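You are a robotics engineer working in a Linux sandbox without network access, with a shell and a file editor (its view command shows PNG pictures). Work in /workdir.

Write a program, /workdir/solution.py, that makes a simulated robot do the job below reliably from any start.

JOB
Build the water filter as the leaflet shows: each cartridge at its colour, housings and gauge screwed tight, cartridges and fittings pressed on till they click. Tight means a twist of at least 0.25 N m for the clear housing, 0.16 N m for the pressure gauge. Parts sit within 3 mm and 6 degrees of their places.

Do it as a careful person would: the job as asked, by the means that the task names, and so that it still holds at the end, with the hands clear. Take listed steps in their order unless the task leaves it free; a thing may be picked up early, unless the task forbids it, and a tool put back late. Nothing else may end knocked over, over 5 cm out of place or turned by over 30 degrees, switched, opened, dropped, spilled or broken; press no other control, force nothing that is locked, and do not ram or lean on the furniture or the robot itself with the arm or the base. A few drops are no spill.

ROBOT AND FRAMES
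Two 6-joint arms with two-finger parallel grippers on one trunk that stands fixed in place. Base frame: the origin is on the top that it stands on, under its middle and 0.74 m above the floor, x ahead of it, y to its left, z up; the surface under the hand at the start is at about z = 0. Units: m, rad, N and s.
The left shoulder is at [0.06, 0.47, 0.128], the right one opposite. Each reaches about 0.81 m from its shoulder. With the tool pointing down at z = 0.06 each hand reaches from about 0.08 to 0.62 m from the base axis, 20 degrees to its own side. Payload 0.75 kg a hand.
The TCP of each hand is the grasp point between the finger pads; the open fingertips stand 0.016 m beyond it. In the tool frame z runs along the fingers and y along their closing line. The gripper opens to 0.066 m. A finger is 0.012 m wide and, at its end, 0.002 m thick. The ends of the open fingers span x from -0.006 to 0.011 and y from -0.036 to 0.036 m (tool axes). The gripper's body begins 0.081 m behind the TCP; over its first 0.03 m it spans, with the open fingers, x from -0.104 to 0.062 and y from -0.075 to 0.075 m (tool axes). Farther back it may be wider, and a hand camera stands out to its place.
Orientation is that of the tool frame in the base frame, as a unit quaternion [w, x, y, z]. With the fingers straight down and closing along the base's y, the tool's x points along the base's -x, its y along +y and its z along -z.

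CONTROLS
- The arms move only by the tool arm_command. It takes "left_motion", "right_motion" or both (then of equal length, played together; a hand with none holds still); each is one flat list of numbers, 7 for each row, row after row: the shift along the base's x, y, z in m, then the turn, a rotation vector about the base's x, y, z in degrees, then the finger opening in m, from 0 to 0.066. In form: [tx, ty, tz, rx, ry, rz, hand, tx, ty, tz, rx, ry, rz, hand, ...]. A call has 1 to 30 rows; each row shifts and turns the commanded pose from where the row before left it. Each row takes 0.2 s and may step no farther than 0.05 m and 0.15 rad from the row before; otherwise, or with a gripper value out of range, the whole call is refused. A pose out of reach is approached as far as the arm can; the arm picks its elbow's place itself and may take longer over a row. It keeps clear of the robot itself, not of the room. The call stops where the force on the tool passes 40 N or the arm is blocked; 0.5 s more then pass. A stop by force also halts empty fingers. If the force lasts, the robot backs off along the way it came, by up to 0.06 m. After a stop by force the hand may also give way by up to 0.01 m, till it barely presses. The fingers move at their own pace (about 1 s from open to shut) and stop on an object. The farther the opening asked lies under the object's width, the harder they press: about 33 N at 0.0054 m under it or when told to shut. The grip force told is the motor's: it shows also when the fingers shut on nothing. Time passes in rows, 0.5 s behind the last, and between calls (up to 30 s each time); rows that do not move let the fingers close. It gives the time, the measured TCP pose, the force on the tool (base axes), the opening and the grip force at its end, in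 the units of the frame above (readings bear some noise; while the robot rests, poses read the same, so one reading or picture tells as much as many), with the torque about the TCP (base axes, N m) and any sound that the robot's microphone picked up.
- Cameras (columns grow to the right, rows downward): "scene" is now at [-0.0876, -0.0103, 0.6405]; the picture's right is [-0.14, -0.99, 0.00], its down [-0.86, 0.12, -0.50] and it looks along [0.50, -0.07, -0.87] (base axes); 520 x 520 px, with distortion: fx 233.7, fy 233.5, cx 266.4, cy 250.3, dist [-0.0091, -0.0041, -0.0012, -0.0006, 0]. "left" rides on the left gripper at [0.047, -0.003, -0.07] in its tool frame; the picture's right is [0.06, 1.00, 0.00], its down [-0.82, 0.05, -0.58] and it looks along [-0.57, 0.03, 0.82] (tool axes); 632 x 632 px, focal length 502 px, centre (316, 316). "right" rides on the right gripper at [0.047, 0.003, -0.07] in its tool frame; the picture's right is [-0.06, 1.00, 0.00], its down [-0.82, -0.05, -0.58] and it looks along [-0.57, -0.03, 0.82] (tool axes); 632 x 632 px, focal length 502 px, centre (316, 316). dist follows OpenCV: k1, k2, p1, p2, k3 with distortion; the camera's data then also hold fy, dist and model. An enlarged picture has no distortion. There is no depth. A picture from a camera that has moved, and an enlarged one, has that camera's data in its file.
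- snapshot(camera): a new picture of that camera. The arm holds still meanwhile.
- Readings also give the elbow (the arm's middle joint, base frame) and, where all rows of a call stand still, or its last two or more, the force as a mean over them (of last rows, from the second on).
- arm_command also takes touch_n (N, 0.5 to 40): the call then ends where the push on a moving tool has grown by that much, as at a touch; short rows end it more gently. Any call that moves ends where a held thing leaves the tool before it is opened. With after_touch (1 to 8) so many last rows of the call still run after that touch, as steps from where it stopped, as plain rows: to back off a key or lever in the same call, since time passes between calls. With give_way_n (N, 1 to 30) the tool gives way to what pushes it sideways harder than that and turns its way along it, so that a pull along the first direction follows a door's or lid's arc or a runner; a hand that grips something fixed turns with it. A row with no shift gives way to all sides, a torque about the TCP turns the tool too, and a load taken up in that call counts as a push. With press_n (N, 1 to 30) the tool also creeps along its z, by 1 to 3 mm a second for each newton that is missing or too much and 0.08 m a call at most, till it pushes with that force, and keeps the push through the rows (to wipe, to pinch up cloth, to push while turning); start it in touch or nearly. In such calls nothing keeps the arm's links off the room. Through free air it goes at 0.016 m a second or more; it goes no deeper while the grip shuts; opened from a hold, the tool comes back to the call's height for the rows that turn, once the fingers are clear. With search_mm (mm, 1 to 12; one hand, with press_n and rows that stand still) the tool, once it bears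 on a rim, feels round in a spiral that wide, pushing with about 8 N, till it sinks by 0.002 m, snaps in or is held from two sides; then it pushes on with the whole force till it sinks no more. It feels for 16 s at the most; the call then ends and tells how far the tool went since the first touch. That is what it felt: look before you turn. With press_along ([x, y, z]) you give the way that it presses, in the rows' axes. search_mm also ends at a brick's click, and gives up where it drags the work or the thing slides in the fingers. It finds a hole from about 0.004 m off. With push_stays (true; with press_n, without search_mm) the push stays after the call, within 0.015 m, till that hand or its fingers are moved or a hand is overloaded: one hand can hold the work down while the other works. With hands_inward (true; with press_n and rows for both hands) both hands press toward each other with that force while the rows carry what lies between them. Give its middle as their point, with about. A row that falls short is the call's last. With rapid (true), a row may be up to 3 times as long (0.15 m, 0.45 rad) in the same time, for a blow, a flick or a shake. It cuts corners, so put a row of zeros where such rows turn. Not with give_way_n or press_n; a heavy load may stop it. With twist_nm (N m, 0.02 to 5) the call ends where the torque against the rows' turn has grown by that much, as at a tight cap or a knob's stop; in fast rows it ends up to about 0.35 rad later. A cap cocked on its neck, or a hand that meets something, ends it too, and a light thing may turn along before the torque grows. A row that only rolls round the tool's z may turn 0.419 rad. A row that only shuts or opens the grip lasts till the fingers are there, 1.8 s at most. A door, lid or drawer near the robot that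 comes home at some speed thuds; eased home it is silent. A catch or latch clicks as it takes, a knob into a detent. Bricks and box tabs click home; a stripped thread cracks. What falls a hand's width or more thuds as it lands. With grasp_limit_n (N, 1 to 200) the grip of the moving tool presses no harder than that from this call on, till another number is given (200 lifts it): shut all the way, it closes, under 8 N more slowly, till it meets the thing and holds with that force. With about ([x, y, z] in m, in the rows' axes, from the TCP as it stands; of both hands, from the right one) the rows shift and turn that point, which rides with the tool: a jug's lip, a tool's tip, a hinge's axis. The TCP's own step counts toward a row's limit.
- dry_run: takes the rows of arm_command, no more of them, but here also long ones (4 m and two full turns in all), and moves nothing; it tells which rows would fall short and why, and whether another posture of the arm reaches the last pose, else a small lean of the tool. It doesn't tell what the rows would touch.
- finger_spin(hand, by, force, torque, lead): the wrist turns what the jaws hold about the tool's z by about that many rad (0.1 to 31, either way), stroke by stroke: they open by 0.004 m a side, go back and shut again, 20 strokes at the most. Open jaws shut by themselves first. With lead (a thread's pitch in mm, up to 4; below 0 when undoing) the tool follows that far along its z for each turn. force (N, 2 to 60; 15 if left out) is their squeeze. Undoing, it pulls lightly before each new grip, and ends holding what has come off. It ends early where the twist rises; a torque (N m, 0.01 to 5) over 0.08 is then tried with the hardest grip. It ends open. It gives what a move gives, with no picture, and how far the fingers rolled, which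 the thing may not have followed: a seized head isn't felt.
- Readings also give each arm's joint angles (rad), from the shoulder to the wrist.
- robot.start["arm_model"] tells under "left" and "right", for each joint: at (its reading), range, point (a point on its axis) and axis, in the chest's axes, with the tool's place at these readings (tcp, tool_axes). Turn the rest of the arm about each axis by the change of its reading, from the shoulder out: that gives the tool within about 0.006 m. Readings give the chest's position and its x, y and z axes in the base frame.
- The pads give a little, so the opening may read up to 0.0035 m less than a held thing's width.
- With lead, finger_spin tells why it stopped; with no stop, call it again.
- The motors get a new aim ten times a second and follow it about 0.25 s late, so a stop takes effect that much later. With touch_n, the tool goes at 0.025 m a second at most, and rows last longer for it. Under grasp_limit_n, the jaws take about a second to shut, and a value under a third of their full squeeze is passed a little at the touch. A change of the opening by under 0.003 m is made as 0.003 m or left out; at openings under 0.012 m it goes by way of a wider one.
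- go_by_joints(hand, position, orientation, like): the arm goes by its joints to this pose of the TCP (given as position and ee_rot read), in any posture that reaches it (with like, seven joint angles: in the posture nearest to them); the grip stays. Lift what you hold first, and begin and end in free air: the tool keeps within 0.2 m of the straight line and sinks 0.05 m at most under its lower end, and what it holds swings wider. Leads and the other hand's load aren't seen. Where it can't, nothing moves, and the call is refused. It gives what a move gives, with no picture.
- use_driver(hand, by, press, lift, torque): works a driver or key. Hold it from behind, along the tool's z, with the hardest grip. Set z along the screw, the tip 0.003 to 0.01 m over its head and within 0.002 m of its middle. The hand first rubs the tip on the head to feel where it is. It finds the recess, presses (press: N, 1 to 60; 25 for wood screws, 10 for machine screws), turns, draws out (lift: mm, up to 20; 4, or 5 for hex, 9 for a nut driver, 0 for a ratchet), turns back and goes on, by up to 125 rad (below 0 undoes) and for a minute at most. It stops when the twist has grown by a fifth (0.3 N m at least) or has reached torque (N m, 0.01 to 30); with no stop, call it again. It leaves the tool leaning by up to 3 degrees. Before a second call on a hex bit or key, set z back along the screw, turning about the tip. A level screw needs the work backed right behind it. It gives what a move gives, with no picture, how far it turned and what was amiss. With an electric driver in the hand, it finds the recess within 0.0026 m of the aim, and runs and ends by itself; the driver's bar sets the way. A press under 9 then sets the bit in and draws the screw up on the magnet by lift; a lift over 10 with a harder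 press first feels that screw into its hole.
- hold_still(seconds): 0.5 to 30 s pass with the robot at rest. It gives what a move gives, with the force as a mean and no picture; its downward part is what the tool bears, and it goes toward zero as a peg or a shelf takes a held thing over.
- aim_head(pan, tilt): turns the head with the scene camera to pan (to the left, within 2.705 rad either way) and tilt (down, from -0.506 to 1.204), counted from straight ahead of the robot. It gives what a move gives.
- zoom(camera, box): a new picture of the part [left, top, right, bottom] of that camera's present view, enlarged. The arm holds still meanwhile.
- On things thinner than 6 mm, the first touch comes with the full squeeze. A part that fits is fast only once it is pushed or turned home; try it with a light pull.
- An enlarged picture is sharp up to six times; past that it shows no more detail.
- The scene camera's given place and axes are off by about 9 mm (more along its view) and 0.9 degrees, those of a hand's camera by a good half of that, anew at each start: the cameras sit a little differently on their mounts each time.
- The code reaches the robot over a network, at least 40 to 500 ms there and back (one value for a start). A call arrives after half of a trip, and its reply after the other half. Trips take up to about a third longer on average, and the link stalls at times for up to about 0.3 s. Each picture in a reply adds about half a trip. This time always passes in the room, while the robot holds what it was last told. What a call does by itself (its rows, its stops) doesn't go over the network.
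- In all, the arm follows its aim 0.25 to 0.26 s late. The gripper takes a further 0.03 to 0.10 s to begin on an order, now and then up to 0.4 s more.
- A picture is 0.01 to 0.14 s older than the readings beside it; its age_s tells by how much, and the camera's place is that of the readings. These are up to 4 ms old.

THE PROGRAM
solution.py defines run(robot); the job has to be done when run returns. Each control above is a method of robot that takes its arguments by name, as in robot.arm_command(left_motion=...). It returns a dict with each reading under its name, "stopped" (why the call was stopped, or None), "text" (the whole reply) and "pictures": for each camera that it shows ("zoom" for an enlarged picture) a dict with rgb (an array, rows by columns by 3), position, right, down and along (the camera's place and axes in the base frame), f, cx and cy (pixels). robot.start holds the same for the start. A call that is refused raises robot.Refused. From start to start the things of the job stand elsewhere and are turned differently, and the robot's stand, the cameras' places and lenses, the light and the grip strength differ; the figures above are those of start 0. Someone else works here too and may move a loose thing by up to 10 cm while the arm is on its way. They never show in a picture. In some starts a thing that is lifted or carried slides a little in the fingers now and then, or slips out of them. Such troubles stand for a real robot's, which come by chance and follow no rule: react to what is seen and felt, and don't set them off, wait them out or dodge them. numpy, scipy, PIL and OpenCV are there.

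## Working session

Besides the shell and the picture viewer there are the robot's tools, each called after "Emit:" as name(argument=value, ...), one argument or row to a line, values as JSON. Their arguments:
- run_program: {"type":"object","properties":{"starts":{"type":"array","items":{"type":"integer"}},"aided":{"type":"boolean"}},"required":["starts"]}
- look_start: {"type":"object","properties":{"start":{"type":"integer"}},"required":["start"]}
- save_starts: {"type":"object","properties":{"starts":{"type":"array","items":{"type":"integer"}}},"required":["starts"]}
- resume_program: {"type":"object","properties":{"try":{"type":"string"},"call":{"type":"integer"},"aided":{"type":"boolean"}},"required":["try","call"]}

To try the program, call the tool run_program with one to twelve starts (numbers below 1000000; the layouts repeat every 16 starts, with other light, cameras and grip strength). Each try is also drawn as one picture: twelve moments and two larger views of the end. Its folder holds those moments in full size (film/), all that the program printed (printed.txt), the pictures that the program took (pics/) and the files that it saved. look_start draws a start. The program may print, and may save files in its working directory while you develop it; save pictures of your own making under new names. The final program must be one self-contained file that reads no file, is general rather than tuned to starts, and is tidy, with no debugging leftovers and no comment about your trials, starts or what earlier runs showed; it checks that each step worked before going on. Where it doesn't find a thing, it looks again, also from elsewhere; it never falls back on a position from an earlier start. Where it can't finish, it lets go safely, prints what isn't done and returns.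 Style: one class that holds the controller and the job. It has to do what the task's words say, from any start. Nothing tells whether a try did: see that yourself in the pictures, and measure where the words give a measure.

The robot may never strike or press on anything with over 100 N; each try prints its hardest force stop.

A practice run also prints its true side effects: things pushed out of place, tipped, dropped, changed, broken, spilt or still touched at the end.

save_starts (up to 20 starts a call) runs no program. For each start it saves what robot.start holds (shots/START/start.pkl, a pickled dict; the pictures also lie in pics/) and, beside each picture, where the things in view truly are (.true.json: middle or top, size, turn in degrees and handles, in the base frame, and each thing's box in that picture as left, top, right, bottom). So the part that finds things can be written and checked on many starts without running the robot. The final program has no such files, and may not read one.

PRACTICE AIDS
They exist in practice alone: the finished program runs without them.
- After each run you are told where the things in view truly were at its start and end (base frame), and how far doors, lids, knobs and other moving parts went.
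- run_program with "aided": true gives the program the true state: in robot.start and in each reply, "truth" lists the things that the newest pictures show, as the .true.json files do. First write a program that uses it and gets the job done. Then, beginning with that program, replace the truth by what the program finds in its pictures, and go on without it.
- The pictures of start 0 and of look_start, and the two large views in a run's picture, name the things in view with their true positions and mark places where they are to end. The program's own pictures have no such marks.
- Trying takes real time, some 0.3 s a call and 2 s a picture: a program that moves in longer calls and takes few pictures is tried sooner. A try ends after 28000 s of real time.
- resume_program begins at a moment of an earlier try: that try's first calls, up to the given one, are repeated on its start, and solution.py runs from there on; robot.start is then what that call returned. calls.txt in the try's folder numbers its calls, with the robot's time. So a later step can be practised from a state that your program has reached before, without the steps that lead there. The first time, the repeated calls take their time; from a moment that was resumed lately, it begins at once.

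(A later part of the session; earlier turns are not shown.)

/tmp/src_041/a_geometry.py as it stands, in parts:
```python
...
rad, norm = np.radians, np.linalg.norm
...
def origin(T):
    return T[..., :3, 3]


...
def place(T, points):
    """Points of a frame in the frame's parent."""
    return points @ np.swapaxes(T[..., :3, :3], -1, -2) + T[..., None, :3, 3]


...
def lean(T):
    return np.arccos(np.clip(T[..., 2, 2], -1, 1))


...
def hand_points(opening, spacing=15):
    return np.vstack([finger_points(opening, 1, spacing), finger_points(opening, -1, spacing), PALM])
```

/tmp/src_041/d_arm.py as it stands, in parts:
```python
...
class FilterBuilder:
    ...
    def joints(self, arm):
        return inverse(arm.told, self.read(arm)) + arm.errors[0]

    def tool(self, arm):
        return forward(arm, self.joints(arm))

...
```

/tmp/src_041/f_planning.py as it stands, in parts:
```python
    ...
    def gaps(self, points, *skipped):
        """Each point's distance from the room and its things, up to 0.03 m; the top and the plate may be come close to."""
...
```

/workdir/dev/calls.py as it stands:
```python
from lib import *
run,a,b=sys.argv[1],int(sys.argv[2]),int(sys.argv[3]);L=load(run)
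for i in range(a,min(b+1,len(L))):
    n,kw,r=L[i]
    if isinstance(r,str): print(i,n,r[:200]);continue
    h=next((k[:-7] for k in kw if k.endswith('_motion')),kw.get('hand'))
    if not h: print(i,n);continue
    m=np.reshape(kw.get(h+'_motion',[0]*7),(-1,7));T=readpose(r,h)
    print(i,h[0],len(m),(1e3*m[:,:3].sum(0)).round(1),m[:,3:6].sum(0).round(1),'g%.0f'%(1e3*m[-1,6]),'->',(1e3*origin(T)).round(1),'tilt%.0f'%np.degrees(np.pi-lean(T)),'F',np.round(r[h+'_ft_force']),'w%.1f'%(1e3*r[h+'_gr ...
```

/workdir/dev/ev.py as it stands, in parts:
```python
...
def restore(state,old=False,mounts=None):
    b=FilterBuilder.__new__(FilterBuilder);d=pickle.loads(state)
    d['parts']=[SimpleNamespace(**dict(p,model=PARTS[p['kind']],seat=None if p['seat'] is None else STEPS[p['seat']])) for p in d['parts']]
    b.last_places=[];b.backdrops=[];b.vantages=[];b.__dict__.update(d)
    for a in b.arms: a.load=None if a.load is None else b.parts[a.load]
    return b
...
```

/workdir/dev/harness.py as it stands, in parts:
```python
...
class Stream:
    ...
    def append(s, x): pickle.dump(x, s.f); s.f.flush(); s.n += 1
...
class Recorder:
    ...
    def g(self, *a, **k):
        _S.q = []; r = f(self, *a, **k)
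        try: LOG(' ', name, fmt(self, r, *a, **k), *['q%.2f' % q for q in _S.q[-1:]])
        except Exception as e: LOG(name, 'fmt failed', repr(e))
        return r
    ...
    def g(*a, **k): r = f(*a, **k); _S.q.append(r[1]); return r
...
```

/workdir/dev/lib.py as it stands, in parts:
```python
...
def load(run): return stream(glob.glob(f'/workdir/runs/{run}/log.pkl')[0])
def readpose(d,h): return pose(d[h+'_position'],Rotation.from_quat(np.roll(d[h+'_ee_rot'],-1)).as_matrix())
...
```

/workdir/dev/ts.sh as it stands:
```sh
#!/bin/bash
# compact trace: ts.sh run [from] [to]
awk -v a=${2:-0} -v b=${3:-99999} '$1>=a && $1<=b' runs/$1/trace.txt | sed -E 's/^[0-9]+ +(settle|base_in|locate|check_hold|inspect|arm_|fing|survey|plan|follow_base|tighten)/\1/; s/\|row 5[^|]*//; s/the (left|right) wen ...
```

```bash
cd /workdir; dev/ts.sh 041_start167 | grep -E "== (black|green)" | cut -c1-420 | awk 'NR<5 || NR>13'; echo; dev/ts.sh 041_start162 683 715 | cut -c1-700; cd dev; python calls.py 041_start162 693 700 | cut -c1-200; python calls.py 041_start162 204 210 | cut -c1-200
```

```text
536 == black cartridge t1016 F[-1.5 0.5 0.0] q0.80 plan left black cartridge at [0.182 0.235] tilt8 c0.3 loc [-0.3 -0.3 -0.3] L0/0 q0.80 s[-0.2 -0.8 0.8] hold [-0.0 -0.5 -0.3] L2/2 w0.0347 q0.81 B[-1.7 -0.0 0.1] q0.92 s[-0.1 -0.0 -0.1] hold [0.0 -1.2 -0.1] L1/1 w0.0347 q0.81 B[-1.7 0.2 0.0] q0.79 inspect rel[0.1 -0.3 4.7] [0.6 -0.6 -0.3] L0/0 q0.71 
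564 == black cartridge t1064 F[-1.5 0.5 0.0] q0.80 s[-0.6 0.4 0.0] B[-1.4 0.2 0.7] q0.64 inspect rel[-0.5 0.0 5.0] [-0.0 -0.4 -0.0] L0/0 q0.66 
577 == black cartridge t1092 F[-1.5 0.5 0.0] q0.80 s[-0.9 -0.7 -0.1] B[-1.3 0.0 0.6] q0.65 inspect rel[-0.6 0.2 4.6] [-0.1 -0.2 -0.4] L0/0 q0.65 
591 == black cartridge t1123 F[-1.5 0.5 0.0] q0.81 s[0.4 1.0 0.0] B[-1.1 0.2 0.8] q0.65 inspect rel[-0.2 0.6 4.3] [0.2 0.2 -0.7] L0/0 q0.69 
723 == black cartridge t1407 F[-1.5 0.5 0.0] q0.81 s[0.5 1.3 0.0] snap B[-1.4 0.3 0.8] q0.68 inspect rel[-0.5 0.1 -0.1] [-0.0 -0.3 -0.1] L0/0 q0.76 
737 == green cartridge t1436 F[-1.5 0.5 0.0] q0.81 plan left green cartridge at [0.435 0.235] tilt0 c3.0 relay[ 0.18 -0. ] L0>0 t0 loc [-0.6 -0.3 0.5] L0/0 q0.79 s[0.6 -0.3 0.7] thud|the held thing left the tool 753 SETBACK the left arm stopped: stopped in the held thing left the tool 
756 == green cartridge t1484 F[-1.5 0.5 0.0] q0.81 763 examine [0.43 0.24] green cartridge ['green cartridge [-0.3 -0.5 1.3] L0/0'] plan left green cartridge at [0.434 0.234] tilt0 c3.0 relay[ 0.18 -0. ] L0>0 t0 loc [-0.1 -0.6 0.9] L0/0 q0.82 s[-0.3 -0.1 0.7] hold [0.0 -0.2 -0.4] L0/0 w0.0343 q0.87 s[-1.7 1.0 1.4] 
782 == green cartridge t1544 F[-1.4 0.5 0.0] q0.80 plan right green cartridge at [0.178 0.001] tilt0 c0.0 loc [-0.1 -0.4 0.8] L0/0 q0.80 s[0.0 0.2 -0.2] hold [0.3 -0.1 1.4] L2/1 w0.0343 q0.81 hold [-0.0 -0.7 1.5] L0/3 w0.0343 q0.82 B[-1.6 0.5 0.3] q0.93 s[0.3 -0.0 -0.8] hold [-0.3 0.1 1.6] L1/2 w0.0343 q0.79 B[-1.5 0.9 0.1] q0.89 inspect rel[0.1 0.1 5.2] [0.3 -0.3 0.2] L0/0 q0.82 
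815 == green cartridge t1598 F[-1.4 0.5 0.0] q0.81 s[-0.5 0.0 0.9] snap B[-1.6 0.6 0.3] q0.91 inspect rel[0.0 -0.2 0.7] [0.2 -0.6 0.7] L0/0 q0.80 

B[-1.5 1.1 1.0] q0.86 inspect rel[-0.3 -0.1 0.5] [-0.2 0.2 0.5] L0/0 q0.74 
683 == housing t1301 F[-1.0 1.2 0.0] q0.82 plan right housing at [ 0.288 -0.313] tilt16 c1.0 loc [-1.1 -0.6 0.6] L0/0 q0.49 s[-0.3 -0.0 -0.2] the held thing left the tool 696 SETBACK the right arm stopped: stopped in the held thing left the tool 
699 == housing t1328 F[-1.0 1.2 0.0] q0.82 706 examine [ 0.29 -0.31] housing ['housing [-1.6 0.4 0.7] L0/0'] plan right housing at [ 0.432 -0.27 ] tilt16 c1.0 loc [-1.7 -1.1 0.6] L0/0 q0.57 s[-0.2 0.3 -0.0] 
693 r 3 [ 0.6  0.3 -2.2] [ 0.3 -0.5 -0. ] g66 -> [ 294.1 -291.1  125. ] tilt18 F [ 0. -0.  1.] w65.7  
694 r 1 [0. 0. 0.] [0 0 0] g0 -> [ 294.1 -290.8  124.1] tilt18 F [ 0. -0.  4.] w53.8  
695 r 6 [ 1.2  1.1 23.7] [ 1.  -1.3  0.1] g0 -> [ 294.  -292.5  138.6] tilt18 F [ 1.  0. -3.] w53.8  
696 r 8 [ -1.3  -0.1 143.5] [-0.7  1.1  0.9] g0 -> [ 293.2 -292.   234.4] tilt18 F [ 1.  0. -1.] w0.0  stopped in row 4 (right hand): the held thing left the tool; the comma
697 r 1 [0. 0. 0.] [0. 0. 0.] g66 -> [ 293.1 -292.   234.6] tilt18 F [-1. -1.  0.] w65.5  
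698 r 6 [-4.4 -3.2 19.1] [ 0.5 -0.6  0.1] g66 -> [ 289.1 -295.   248.1] tilt18 F [ 1.  0. -2.] w65.5  
699 r 4 [-8.5 -6.  34.8] [0.1 0.  0.2] g66 -> [ 281.5 -299.   282.9] tilt18 F [ 1. -0. -1.] w65.5  
700 r 9 [ -35.1 -180.2  -15.1] [ -5.7  15.4 -34.4] g66 -> [ 249.1 -480.2  275.7] tilt3 F [ 2. -0.  1.] w65.5  
204 r 9 [ -5.4  -0.2 -36.2] [-0.8  2.5  0.2] g0 -> [ 341.3 -442.7   30.5] tilt52 F [-1.  1.  2.] w32.4  
205 r 30 [-14.5 -10.6  -3.4] [-2.6  0.8 20.5] g0 -> [ 322.7 -452.2   25.2] tilt49 F [-1.  2.  1.] w32.4  
206 r 30 [-18.5  -6.5  -5.6] [-2.8  0.7 20.9] g0 -> [ 309.9 -458.5   22.7] tilt47 F [2. 3. 4.] w32.4  
207 r 30 [-19.4  -7.1  -5.8] [-2.8  0.1 20.7] g0 -> [ 297.6 -461.8   22. ] tilt44 F [ 8.  2. 17.] w32.4  
208 r 30 [-20.2  -7.2  -5.9] [-2.8 -0.5 20.7] g0 -> [ 284.3 -463.5   20.7] tilt41 F [15.  4. 34.] w32.6  
209 r 30 [-20.6  -7.6  -2.6] [-2.9 -2.  20.7] g0 -> [ 279.2 -463.5   20.3] tilt40 F [-2. -0.  5.] w32.4  stopped in row 10 (right hand): the force on the tool passed its limit
210 r 6 [ 2.  -0.7 18.1] [-0.2 -0.7  0.1] g0 -> [ 277.8 -464.2   33.8] tilt40 F [-0.  1. -3.] w32.4  
```

```bash
cd /workdir; dev/ts.sh 041_start168 | grep -E "== (knob)" | cut -c1-400; echo; dev/ts.sh 041_start168 | grep -E "== (hous)" | cut -c1-600 | head -7
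```

```text
195 == knob t459 F[-1.0 0.5 0.0] q0.84 201 examine [ 0.26 -0.08] knob ['knob [1.0 0.6 -2.5] L180/180'] plan right knob at [ 0.268 -0.079] tilt38 c17.0 relay[ 0.16 -0.09] L180>90 t52 loc [1.2 1.2 -3.0] L180/180 q0.87 s[0.4 0.6 0.9] s[-0.7 -1.3 -0.8] 
219 == knob t520 F[-1.0 0.5 0.0] q0.84 227 examine [ 0.17 -0.08] knob ['knob [0.7 1.4 -2.6] L64/90'] plan right knob at [ 0.164 -0.089] tilt30 c1.4 relay[ 0.18 -0.08] L64>4 t30 loc [-0.8 0.6 -3.4] L67/90 q0.43 s[0.4 0.9 -0.3] s[-0.5 1.1 0.9] 
246 == knob t584 F[-1.0 0.5 0.0] q0.84 254 examine [ 0.18 -0.09] knob ['knob [1.8 -3.9 0.7] L66/0'] plan right knob at [ 0.184 -0.106] tilt15 c1.6 relay[ 0.18 -0.12] L66>1 t52 loc [1.4 -0.4 1.3] L65/0 q0.31 s[0.3 0.6 0.4] s[0.4 -1.3 -0.1] 
271 == knob t646 F[-1.0 0.5 0.0] q0.84 279 examine [ 0.18 -0.12] knob ['knob [-0.0 0.9 -1.8] L67/67'] plan right knob at [ 0.196 -0.12 ] tilt38 c1.0 relay[ 0.18 -0.12] L67>1 t30 loc [-0.1 0.8 -1.3] L65/67 q0.88 s[-0.2 -0.9 -1.1] s[-1.3 -1.2 -1.3] 
301 == knob t720 F[-1.0 0.5 0.0] q0.84 309 examine [ 0.18 -0.11] knob ['knob [1.4 5.1 0.1] L67/0'] plan right knob at [ 0.181 -0.099] tilt30 c1.0 relay[ 0.18 -0.12] L67>1 t38 loc [-1.2 7.9 1.1] L67/0 q0.56 s[-0.6 -0.4 -0.6] s[0.1 0.9 1.6] 
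328 == knob t783 F[-1.0 0.5 0.0] q0.84 335 examine [ 0.18 -0.12] knob ['knob [0.4 0.6 -0.5] L65/68'] plan right knob at [ 0.175 -0.14 ] tilt15 c1.6 relay[ 0.18 -0.12] L65>2 t52 loc [0.8 1.0 -1.7] L69/68 q0.70 s[0.8 -0.4 -0.3] s[-0.0 -0.8 -1.2] 
353 == knob t844 F[-1.0 0.5 0.0] q0.85 361 examine [ 0.18 -0.12] knob ['knob [1.3 4.8 0.1] L67/0'] plan right knob at [ 0.178 -0.103] tilt30 c1.0 relay[ 0.18 -0.12] L67>1 t38 loc [-0.7 4.8 -0.3] L68/0 q0.53 s[-0.5 -0.4 0.0] s[0.7 2.2 1.4] 
381 == knob t908 F[-1.0 0.5 0.0] q0.85 388 examine [ 0.18 -0.12] knob ['knob [0.1 1.4 -2.2] L68/67'] plan right knob at [ 0.177 -0.132] tilt38 c0.9 relay[ 0.18 -0.12] L68>0 t30 loc [0.4 0.4 -1.8] L66/67 q0.84 s[0.5 -0.8 0.4] s[-0.5 -0.2 -0.0] 
405 == knob t969 F[-1.0 0.5 0.0] q0.84 413 examine [ 0.18 -0.12] knob ['knob [-0.8 1.1 -2.6] L0/0'] plan right knob at [ 0.18 -0.12] tilt0 c0.0 loc [0.4 0.8 -1.5] L0/0 q0.78 s[0.3 -0.4 0.6] hold [0.9 0.5 -1.1] L0/0 w0.0324 q0.79 B[-1.7 -0.4 0.7] q0.84 s[-0.6 -0.4 1.2] hold [0.9 0.8 -1.3] L1/1 w0.0324 q0.84 went[0.0007, 0.0007, -0.0111]|it sank and bears again, or is held from two sides hold [0.1 -

807 == housing t1873 F[-0.8 0.6 0.0] q0.82 plan right housing at [ 0.303 -0.295] tilt24 c3.0 loc [-0.7 -0.3 0.6] L0/0 q0.56 s[0.6 1.2 1.2] hold [0.5 -0.2 0.6] L1/0 w0.0518 q0.51 B[-0.1 -0.0 0.0] q0.91 s[-0.3 -0.6 -0.1] s[-0.3 -0.1 1.0] s[0.4 0.4 -0.5] B[-0.2 0.3 0.1] q0.74 inspect rel[-0.1 -0.0 8.1] [0.1 -0.3 0.1] L0/0 q0.42 
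845 == housing t1952 F[-0.7 0.7 0.0] q0.82 loc [-0.1 -0.2 0.3] L0/0 q0.63 s[-2.1 -1.2 15.2] 863 SETBACK the fingers did not get round the housing 
863 == housing t1996 F[-0.7 0.7 0.0] q0.82 loc [-0.1 -0.4 0.5] L0/0 q0.62 s[0.2 0.4 0.8] the torque grew by the amount asked tighten True 0.51 B[-1.0 0.5 0.4] q0.71 inspect rel[-0.2 -0.3 0.1] [0.0 -0.4 0.1] L0/0 q0.61 
900 == housing t2103 F[-0.8 0.8 0.0] q0.81 plan right housing at [ 0.392 -0.295] tilt8 c0.8 loc [0.1 0.1 0.2] L0/0 q0.55 s[-0.2 0.2 -0.1] right hand out of reach, approached as far as the arm can: row 23 (row 23: joint 5 at its end ( hold [-0.4 0.1 0.1] L0/0 w0.0538 q0.63 B[-2.1 1.9 0.4] q0.90 s[-0.2 -0.7 1.1] s[-0.4 0.5 3.3] s[0.8 -0.1 -0.2] B[-2.2 1.4 0.1] q0.67 inspect rel[-0.0 -1.1 6.1] [0.5 -1.3 -1.9] L0/0 q0.35 
935 == housing t2182 F[-0.9 0.7 0.0] q0.80 loc [0.6 -0.8 -0.3] L0/0 q0.55 s[-1.4 0.4 0.9] the torque grew by the amount asked tighten True 0.51 B[-1.9 -0.2 -0.2] q0.72 inspect rel[-0.2 -0.3 0.8] [1.2 0.5 0.8] L0/0 q0.58 
976 == housing t2304 F[-1.9 -0.1 0.0] q0.78 plan right housing at [ 0.165 -0.36 ] tilt0 c3.3 relay[ 0.18 -0. ] L0>0 t0 loc [-0.6 -0.2 1.0] L0/0 q0.61 s[-0.9 -0.2 -0.3] hold [0.8 0.4 0.3] L3/3 w0.0538 q0.54 s[1.3 2.4 1.8] 
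1000 == housing t2368 F[-1.9 -0.1 0.0] q0.78 plan left housing at [0.182 0.005] tilt8 c0.3 loc [-0.6 0.4 0.7] L0/0 q0.64 s[-0.5 0.5 0.4] the held thing left the tool 1013 SETBACK the left arm stopped: stopped in the held thing left the tool 
```

```bash
cd /workdir/dev; python calls.py 041_start167 570 574 | cut -c1-220; python calls.py 041_start167 584 588 | cut -c1-220;  python calls.py 041_start167 729 733 | cut -c1-220; cat > t83.py <<'E'
from lib import *
for run in sorted(glob.glob('/workdir/runs/04[1-9]_*'))+sorted(glob.glob('/workdir/runs/039_*')):
    run=run.split('/')[-1];L=load(run);st={};out=[]
    kind={int(l.split()[0]):l.split()[2][:2] for l in open(f'/workdir/runs/{run}/trace.txt') if ' == ' in l};k=''
    for i,(n,kw,r) in enumerate(L):
        if isinstance(r,str): continue
        if kw.get('press_n',0)>20:
            h='left' if 'left_motion' in kw else 'right';a,b=readpose(st,h),readpose(r,h)
            snap='snap' in r['text'] or 'click' in r['text'].partition('heard')[2]
            if k in('wh','bl','gr') and (r[h+'_grip_width']<.01 or r[h+'_grip_width']>.032): out.append(f"{k}{'P' if r[h+'_grip_width']<.01 else 'G'}{'+' if snap else '-'}{r[h+'_ft_force'][2]:.0f}/t{np.degrees(np.pi-lean(b)):.0f}/d{1e3*(a[2,3]-b[2,3]):.0f},{1e3*norm((a-b)[:2,3]):.0f}")
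        st.update(r);k=kind.get(i,k)
    print(run[-3:],*out)
E
python t83.py
```

```text
570 r 3 [1.9 3.3 1.2] [ 1.  -0.6 -0. ] g4 -> [380.    3.4 166.2] tilt17 F [-2. -4.  1.] w3.9  
571 r 12 [0. 0. 0.] [0. 0. 0.] g4 -> [383.4   8.  166.4] tilt22 F [-1. -2. 28.] w3.9 {'press_n': 25, 'press_along': [0, 0, -1]} 
572 r 5 [0. 0. 0.] [0. 0. 0.] g4 -> [381.3   4.4 166.2] tilt19 F [-3. -4.  8.] w3.9 {'press_n': 3, 'press_along': [0, 0, -1]} 
573 r 8 [-2.7 -5.3 34.2] [ 1.3 -1.  -0.1] g4 -> [377.6  -0.  174.4] tilt17 F [ 0. -1. -2.] w3.9  
574 r 4 [ -5.2 -11.1  39.4] [-0.  -0.  -0.1] g4 -> [371.8  -8.4 213. ] tilt17 F [-0.  0. -2.] w3.9  
584 r 12 [0. 0. 0.] [0. 0. 0.] g4 -> [382.5   7.9 166.3] tilt21 F [-2. -2. 28.] w4.3 {'press_n': 25, 'press_along': [0, 0, -1]} 
585 r 5 [0. 0. 0.] [0. 0. 0.] g4 -> [380.1   4.3 166. ] tilt19 F [-3. -4.  7.] w4.3 {'press_n': 3, 'press_along': [0, 0, -1]} 
586 r 6 [ 0.4 -3.2 22.2] [ 0.1  0.1 -0.1] g4 -> [380.2   0.4 173.7] tilt17 F [-2. -3. -2.] w4.3  
587 r 6 [-5.2 -1.1 20.3] [ 1.2 -0.8  0.2] g4 -> [377.8  -1.  180.1] tilt17 F [-0.  0. -2.] w4.3  
588 r 4 [-5.9 -9.6 34. ] [ 0.3 -0.2 -0.2] g4 -> [373.5  -8.2 220.2] tilt18 F [5. 7. 2.] w4.3  
729 r 3 [ 1.6  1.1 -3.3] [ 0.3 -0.4 -0. ] g4 -> [381.2   5.3 166.1] tilt18 F [2. 3. 9.] w4.7  
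730 r 3 [-1.3 -2.3 -0.8] [-0.7  0.4  0. ] g4 -> [380.8   4.8 166. ] tilt18 F [2. 4. 8.] w4.7  
731 r 12 [0. 0. 0.] [0. 0. 0.] g4 -> [381.5   6.8 165.1] tilt21 F [-1. -0. 27.] w4.7 {'press_n': 25, 'press_along': [0, 0, -1]} 
732 r 5 [0. 0. 0.] [0. 0. 0.] g4 -> [378.7   2.4 161. ] tilt18 F [-3. -4.  5.] w4.7 {'press_n': 3, 'press_along': [0, 0, -1]} 
733 r 7 [-0.8 -3.8 27.8] [ 0.1  0.4 -0.2] g4 -> [376.2  -1.6 180.4] tilt17 F [-4. -5. -2.] w4.7  
162 whG-26/t4/d2,2 whP+27/t7/d7,1 blG-27/t6/d8,2 blP+28/t15/d3,2 grG-27/t22/d1,2 grP+28/t6/d8,1
163 whG+25/t4/d5,2 whP-27/t4/d8,0 blG-26/t12/d2,3 blP+27/t11/d5,4 grG-26/t3/d1,2 grP+28/t3/d9,1
164 whG-27/t10/d6,2 whP+26/t12/d8,2 blG+27/t1/d10,1 grG+26/t0/d6,2
165 whG+25/t11/d11,1 blG+26/t5/d10,1 grG-26/t5/d1,2 grP+26/t5/d8,2
167 whG+26/t4/d10,2 whP-28/t4/d6,1 blG-26/t12/d7,3 blP-28/t22/d-0,6 blP-28/t21/d0,6 blP-27/t21/d0,4 blP-27/t21/d0,5 blP-27/t22/d1,5 blP-26/t21/d0,4 blP-28/t22/d0,4 blP-27/t21/d0,5 blP-28/t22/d1,5 blP-26/t21/d0,4 blP-27/t21/d0,4 blP-28/t21/d0,5 blP-27/t21/d1,2 grG-26/t2/d7,1 grP+27/t6/d7,1
168 whG+26/t5/d5,2 blG+27/t15/d5,3 grG+27/t3/d10,1
169 whG-26/t12/d7,3 whP+27/t13/d6,2 blG+26/t4/d6,1 grG-26/t4/d7,3 grP+29/t4/d7,1
170 whG-27/t8/d3,3 whP+28/t8/d7,1 blG+27/t7/d10,1 grG-25/t27/d2,4 grP+28/t4/d6,2
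128 whG-27/t7/d3,3 whP+27/t15/d7,3 blG-25/t12/d7,3 blP-27/t13/d1,5 grG-25/t6/d1,2 grP+27/t7/d6,2
134
141
142 whG-27/t8/d6,3 whP+28/t5/d8,2 blG+26/t6/d7,1 grG-25/t20/d6,3 grP+27/t6/d6,1
143 whG+25/t4/d4,1 blG+26/t12/d10,2 grG+27/t3/d11,1
145 whG-26/t5/d7,3 whP+28/t4/d6,1 blG+26/t2/d11,1 grG-26/t20/d2,3 grP+26/t6/d8,0
```

```bash
cd /workdir; dev/ts.sh 041_start169 330 400 | cut -c1-700; echo; dev/ts.sh 041_start163 | grep -E "== (knob)" | cut -c1-330;  echo; dev/ts.sh 041_start163 | grep -oE "== [a-z]+|F\[[^]]*\]" | tr '\n' ' ' | sed 's/== //g; s/ 0.0\]/]/g'; echo; dev/ts.sh 041_start168 | grep -E "SETBACK the ring" | cut -c1-500
```

```text
 plan left elbow at [0.18 0.322] tilt0 c0.6 loc [0.4 0.1 1.0] L0/0 dyaw0.9 q0.77 s[0.5 0.2 0.6] hold [-1.5 -0.7 0.5] L0/1 dyaw0.2 w0.0234 q0.43 B[-3.6 4.0 -0.1] q0.66 s[0.5 0.6 0.3] hold [-1.6 -1.3 1.6] L1/2 dyaw-0.0 w0.0234 q0.43 went[0.0007, -0.0024, -0.0003] hold [1.5 -2.0 0.8] L1/0 dyaw-20.7 w0.0221 q0.55 snap B[-1.9 2.5 1.1] q0.74 inspect rel[0.2 0.5 -0.5] [-1.4 0.0 -0.6] L0/0 dyaw1.2 yaw-9.7 q0.54 
360 == elbow t798 F[-0.7 3.5 0.0] q0.78 loc [-2.1 -1.3 0.5] L0/0 dyaw0.6 q0.47 s[-0.1 0.1 -0.1] pop snap B[-2.2 2.8 1.0] q0.81 inspect rel[-0.1 0.2 0.1] [-0.2 -0.1 -0.0] L0/0 dyaw0.8 yaw-0.0 q0.47 
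380 == ring t840 F[-0.7 3.6 0.0] q0.75 plan right ring at [ 0.505 -0.12 ] tilt8 c3.5 loc [0.2 -0.2 1.1] L0/0 q0.83 s[1.2 -0.4 -0.3] hold [-0.2 0.5 1.4] L1/1 w0.0058 q0.92 B[-0.5 4.2 0.6] q0.91 

195 == knob t388 F[-2.5 2.1 0.0] q0.81 201 examine [ 0.2 -0.11] knob ['knob [1.2 0.4 -1.7] L93/90'] plan right knob at [ 0.203 -0.101] tilt0 c15.1 relay[ 0.12 -0.05] L93>93 t0 loc [0.3 -0.3 1.0] L93/90 q0.57 s[-0.9 0.6 -0.2] s[0.6 -1.1 -1.1] 
220 == knob t437 F[-2.5 2.1 0.0] q0.81 228 examine [ 0.13 -0.04] knob ['knob [1.3 1.7 -3.5] L67/90'] plan right knob at [ 0.126 -0.046] tilt30 c1.2 relay[ 0.14 -0.04] L67>1 t38 233 SETBACK the knob is not where it was 
233 == knob t466 F[-2.5 2.1 0.0] q0.81 241 examine [0.2 0.02] knob ['knob [0.5 -0.0 -1.4] L68/68'] plan left knob at [0.201 0.01 ] tilt38 c7.8 relay[0.18 0.04] L68>0 t30 loc [-1.4 -0.7 0.7] L67/68 q0.81 s[6.0 0.3 13.4] 249 SETBACK the fingers did not get round the knob 
249 == knob t502 F[-2.5 2.1 0.0] q0.81 plan right knob at [0.199 0.009] tilt15 c6.8 relay[0.14 0.04] L67>0 t52 loc [0.1 0.7 -1.2] L70/68 q0.64 s[-6.1 1.7 0.7] 268 SETBACK the fingers did not get round the knob 
268 == knob t539 F[11.3 -1.4 0.0] q0.80 276 examine [ 0.22 -0.01] knob ['knob [0.5 -0.7 -0.1] L66/67'] plan right knob at [ 0.212 -0.012] tilt15 c1.6 relay[0.18 0. ] L66>1 t52 loc [-0.0 -0.6 -1.8] L67/67 q0.73 s[-0.3 0.2 0.4] s[-1.3 -1.9 -1.2] 
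294 == knob t596 F[11.3 -1.4 0.0] q0.80 302 examine [ 0.18 -0. ] knob ['knob [0.3 1.3 -2.8] L0/0'] plan right knob at [ 0.181 -0. ] tilt0 c0.0 loc [-1.2 1.2 -2.4] L0/0 q0.86 s[0.2 -0.5 -0.0] hold [0.4 0.9 -0.5] L1/1 w0.0325 q0.92 B[10.8 -1.8 1.0] q0.80 s[0.0 0.0 0.7] hold [0.4 0.7 -0.3] L1/2 w0.0325 q0.90 went[-0.0014, -0.003, -

gauge F[-0.0 -0.0] gauge F[-0.1 0.2] knob F[-2.5 2.1] knob F[-2.5 2.1] knob F[-2.5 2.1] knob F[-2.5 2.1] knob F[11.3 -1.4] knob F[11.3 -1.4] wheel F[11.2 -1.4] elbow F[11.2 -1.4] ring F[11.3 -1.4] ring F[11.3 -1.4] ring F[11.3 -1.3] ring F[11.4 -1.4] white F[11.3 -1.4] white F[11.3 -1.4] black F[11.4 -1.4] black F[11.3 -1.4] green F[11.4 -1.4] green F[11.4 -1.4] green F[11.3 -1.4] housing F[11.4 -1.4] housing F[11.1 -1.8] housing F[11.0 -1.8] housing F[10.5 -2.6] housing F[10.5 -2.6] housing F[10.5 -2.7] housing F[10.5 -2.7] spout F[10.4 -2.4] 
592 == ring t1392 F[-1.0 0.6 0.0] q0.81 plan right ring at [ 0.49 -0.038] tilt8 c4.0 loc [0.7 0.7 1.3] L0/0 q0.84 s[0.3 0.4 2.9] 604 SETBACK the ring is not in the fingers 
```

```bash
cd /workdir/dev; python calls.py 041_start163 244 249 | cut -c1-130;  python calls.py 041_start163 256 268 | cut -c1-130; cat > t84.py <<'E'
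from ev import *
run='041_start163';St=pickle.load(open(f'/workdir/runs/{run}/states.pkl','rb'));L=load(run)
for key,i,side in (249,247,0),(249,262,1):
    b=restore(St[key]);arm=b.arms[side];b.reading=dict(L[i][2]);T=b.tool(arm);knob=[p for p in b.parts if p.kind=='knob'][0]
    P=hand_points(.05);g=b.gaps(place(T,P),knob);print('tool',origin(T),'z',T[:3,2],'x',T[:3,0],np.degrees(b.joints(arm)).round(0))
    for k in np.argsort(g)[:4]: print('  ',1e3*P[k],place(T,P[k])[0],'%.1f'%(1e3*g[k]))
    print([(p.kind,p.T[:2,3].round(3).tolist()) for p in b.parts if norm(p.T[:2,3]-T[:2,3])<.2],b.base[:2,3])
E
python t84.py
```

```text
244 l 4 [ -1.8  -4.1 -28.9] [-1.6  1.1 -0.3] g50 -> [221.7  48.3  59.9] tilt36 F [-0. -0.  2.] w49.6  
245 l 2 [0. 0. 0.] [0. 0. 0.] g50 -> [221.6  48.4  59.6] tilt36 F [-1.  1.  1.] w49.6  
246 snapshot
247 l 4 [-14.8 -20.4 -23.5] [ 0.6 -0.9 -1.1] g50 -> [207.6  32.4  37.3] tilt35 F [-3.  7.  7.] w48.8  
248 l 5 [ -6.5  -7.6 -12.8] [ 0.1  0.  -0.2] g50 -> [205.3  23.   34.6] tilt36 F [-4. 16. 19.] w48.1  
249 l 4 [11.3 25.  34.9] [ 0.7  0.4 -0.4] g50 -> [210.1  46.3  48.4] tilt35 F [ 2. -4. -2.] w49.6  
256 r 2 [0. 0. 0.] [0. 0. 0.] g50 -> [219.7  27.1  68.5] tilt16 F [-3. -7. -0.] w50.0  
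257 snapshot
258 r 4 [ -6.5  -2.4 -18.8] [-1.1  1.7  2.9] g50 -> [215.5  23.4  47.2] tilt18 F [2. 4. 2.] w50.0  
259 r 7 [ -4.3  -1.6 -27. ] [-1.2  0.7 -0.1] g50 -> [207.6  24.4  29.9] tilt19 F [-0.  0.  4.] w50.0  
260 r 5 [ 3.9 -2.  -5.2] [-0.5 -1.2  0.1] g50 -> [202.3  24.5  22.3] tilt19 F [-1.  6. 10.] w49.6  
261 r 6 [10.5 -1.8  4.2] [ 0.6  1.2 -0.5] g50 -> [202.   24.4  23.6] tilt20 F [-7. -5.  6.] w49.4  
262 r 7 [10.2 -1.4 10.1] [ 1.3 -1.1 -0.8] g50 -> [202.2  24.5  23.7] tilt19 F [-5.  6.  3.] w49.0  
263 r 5 [ 9.3 -1.7  1.6] [ 0.2 -0.8 -1.2] g50 -> [203.2  25.   24.4] tilt19 F [-10.  -5.  -0.] w48.8  
264 r 7 [  6.7  -6.1 -12. ] [-1.8  0.2 -0.9] g50 -> [204.3  24.7  25.4] tilt19 F [-12.  -2.   3.] w48.5  
265 r 5 [ 5.6 -3.4 -3. ] [-0.9 -1.7  0.2] g50 -> [204.7  24.4  24.5] tilt19 F [-15.  -4.   5.] w48.1  
266 r 4 [ 5.4 -2.1  0. ] [-0.6 -1.6  0.2] g50 -> [205.2  24.   23.4] tilt19 F [-14.   6.   6.] w47.9  
267 r 5 [ 7.4 -2.   2.7] [ 1.1  2.5 -1.8] g50 -> [204.8  24.3  24.9] tilt19 F [-14.   1.   8.] w48.1  
268 r 4 [ 9.5 -2.7 46.7] [ 0.2  0.6 -2. ] g50 -> [279.4  -3.   59.2] tilt20 F [-1. -1. -1.] w50.0  
tool [0.2181 0.0349 0.0412] z [-0.3279 -0.5005 -0.8013] x [ 0.4475  0.6647 -0.5983] [ 58.  22. 106.  49.  46. -99.]
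   [ 9.5 28.  16. ] [0.2404 0.0177 0.0229] 9.1
   [ 9.5 25.  16. ] [0.2379 0.0193 0.0229] 11.5
   [14.2396 33.6875  0.8333] [0.2522 0.0253 0.0322] 12.2
   [14.2396 25.      0.8333] [0.245  0.0301 0.0322] 12.8
[('black cartridge', [0.197, 0.164]), ('gauge', [0.281, 0.157]), ('knob', [0.199, 0.009])] [0.3191 0.0051]
tool [0.204  0.0315 0.021 ] z [-0.1611 -0.2679 -0.9499] x [-0.4766 -0.8216  0.3126] [ 72.  56.  41.   4. 101.  12.]
   [-16.3    -41.1667 -14.3333] [0.2496 0.028  0.0293] 9.3
   [-110.    0.  -95.] [0.2717 0.1473 0.0769] 9.9
   [ -9.2396 -33.6875   0.8333] [0.2374 0.0219 0.0172] 11.6
   [-16.3    -26.5636 -14.3333] [0.237  0.0353 0.0294] 15.2
[('black cartridge', [0.197, 0.164]), ('gauge', [0.281, 0.157]), ('knob', [0.199, 0.009])] [0.3191 0.0051]
```

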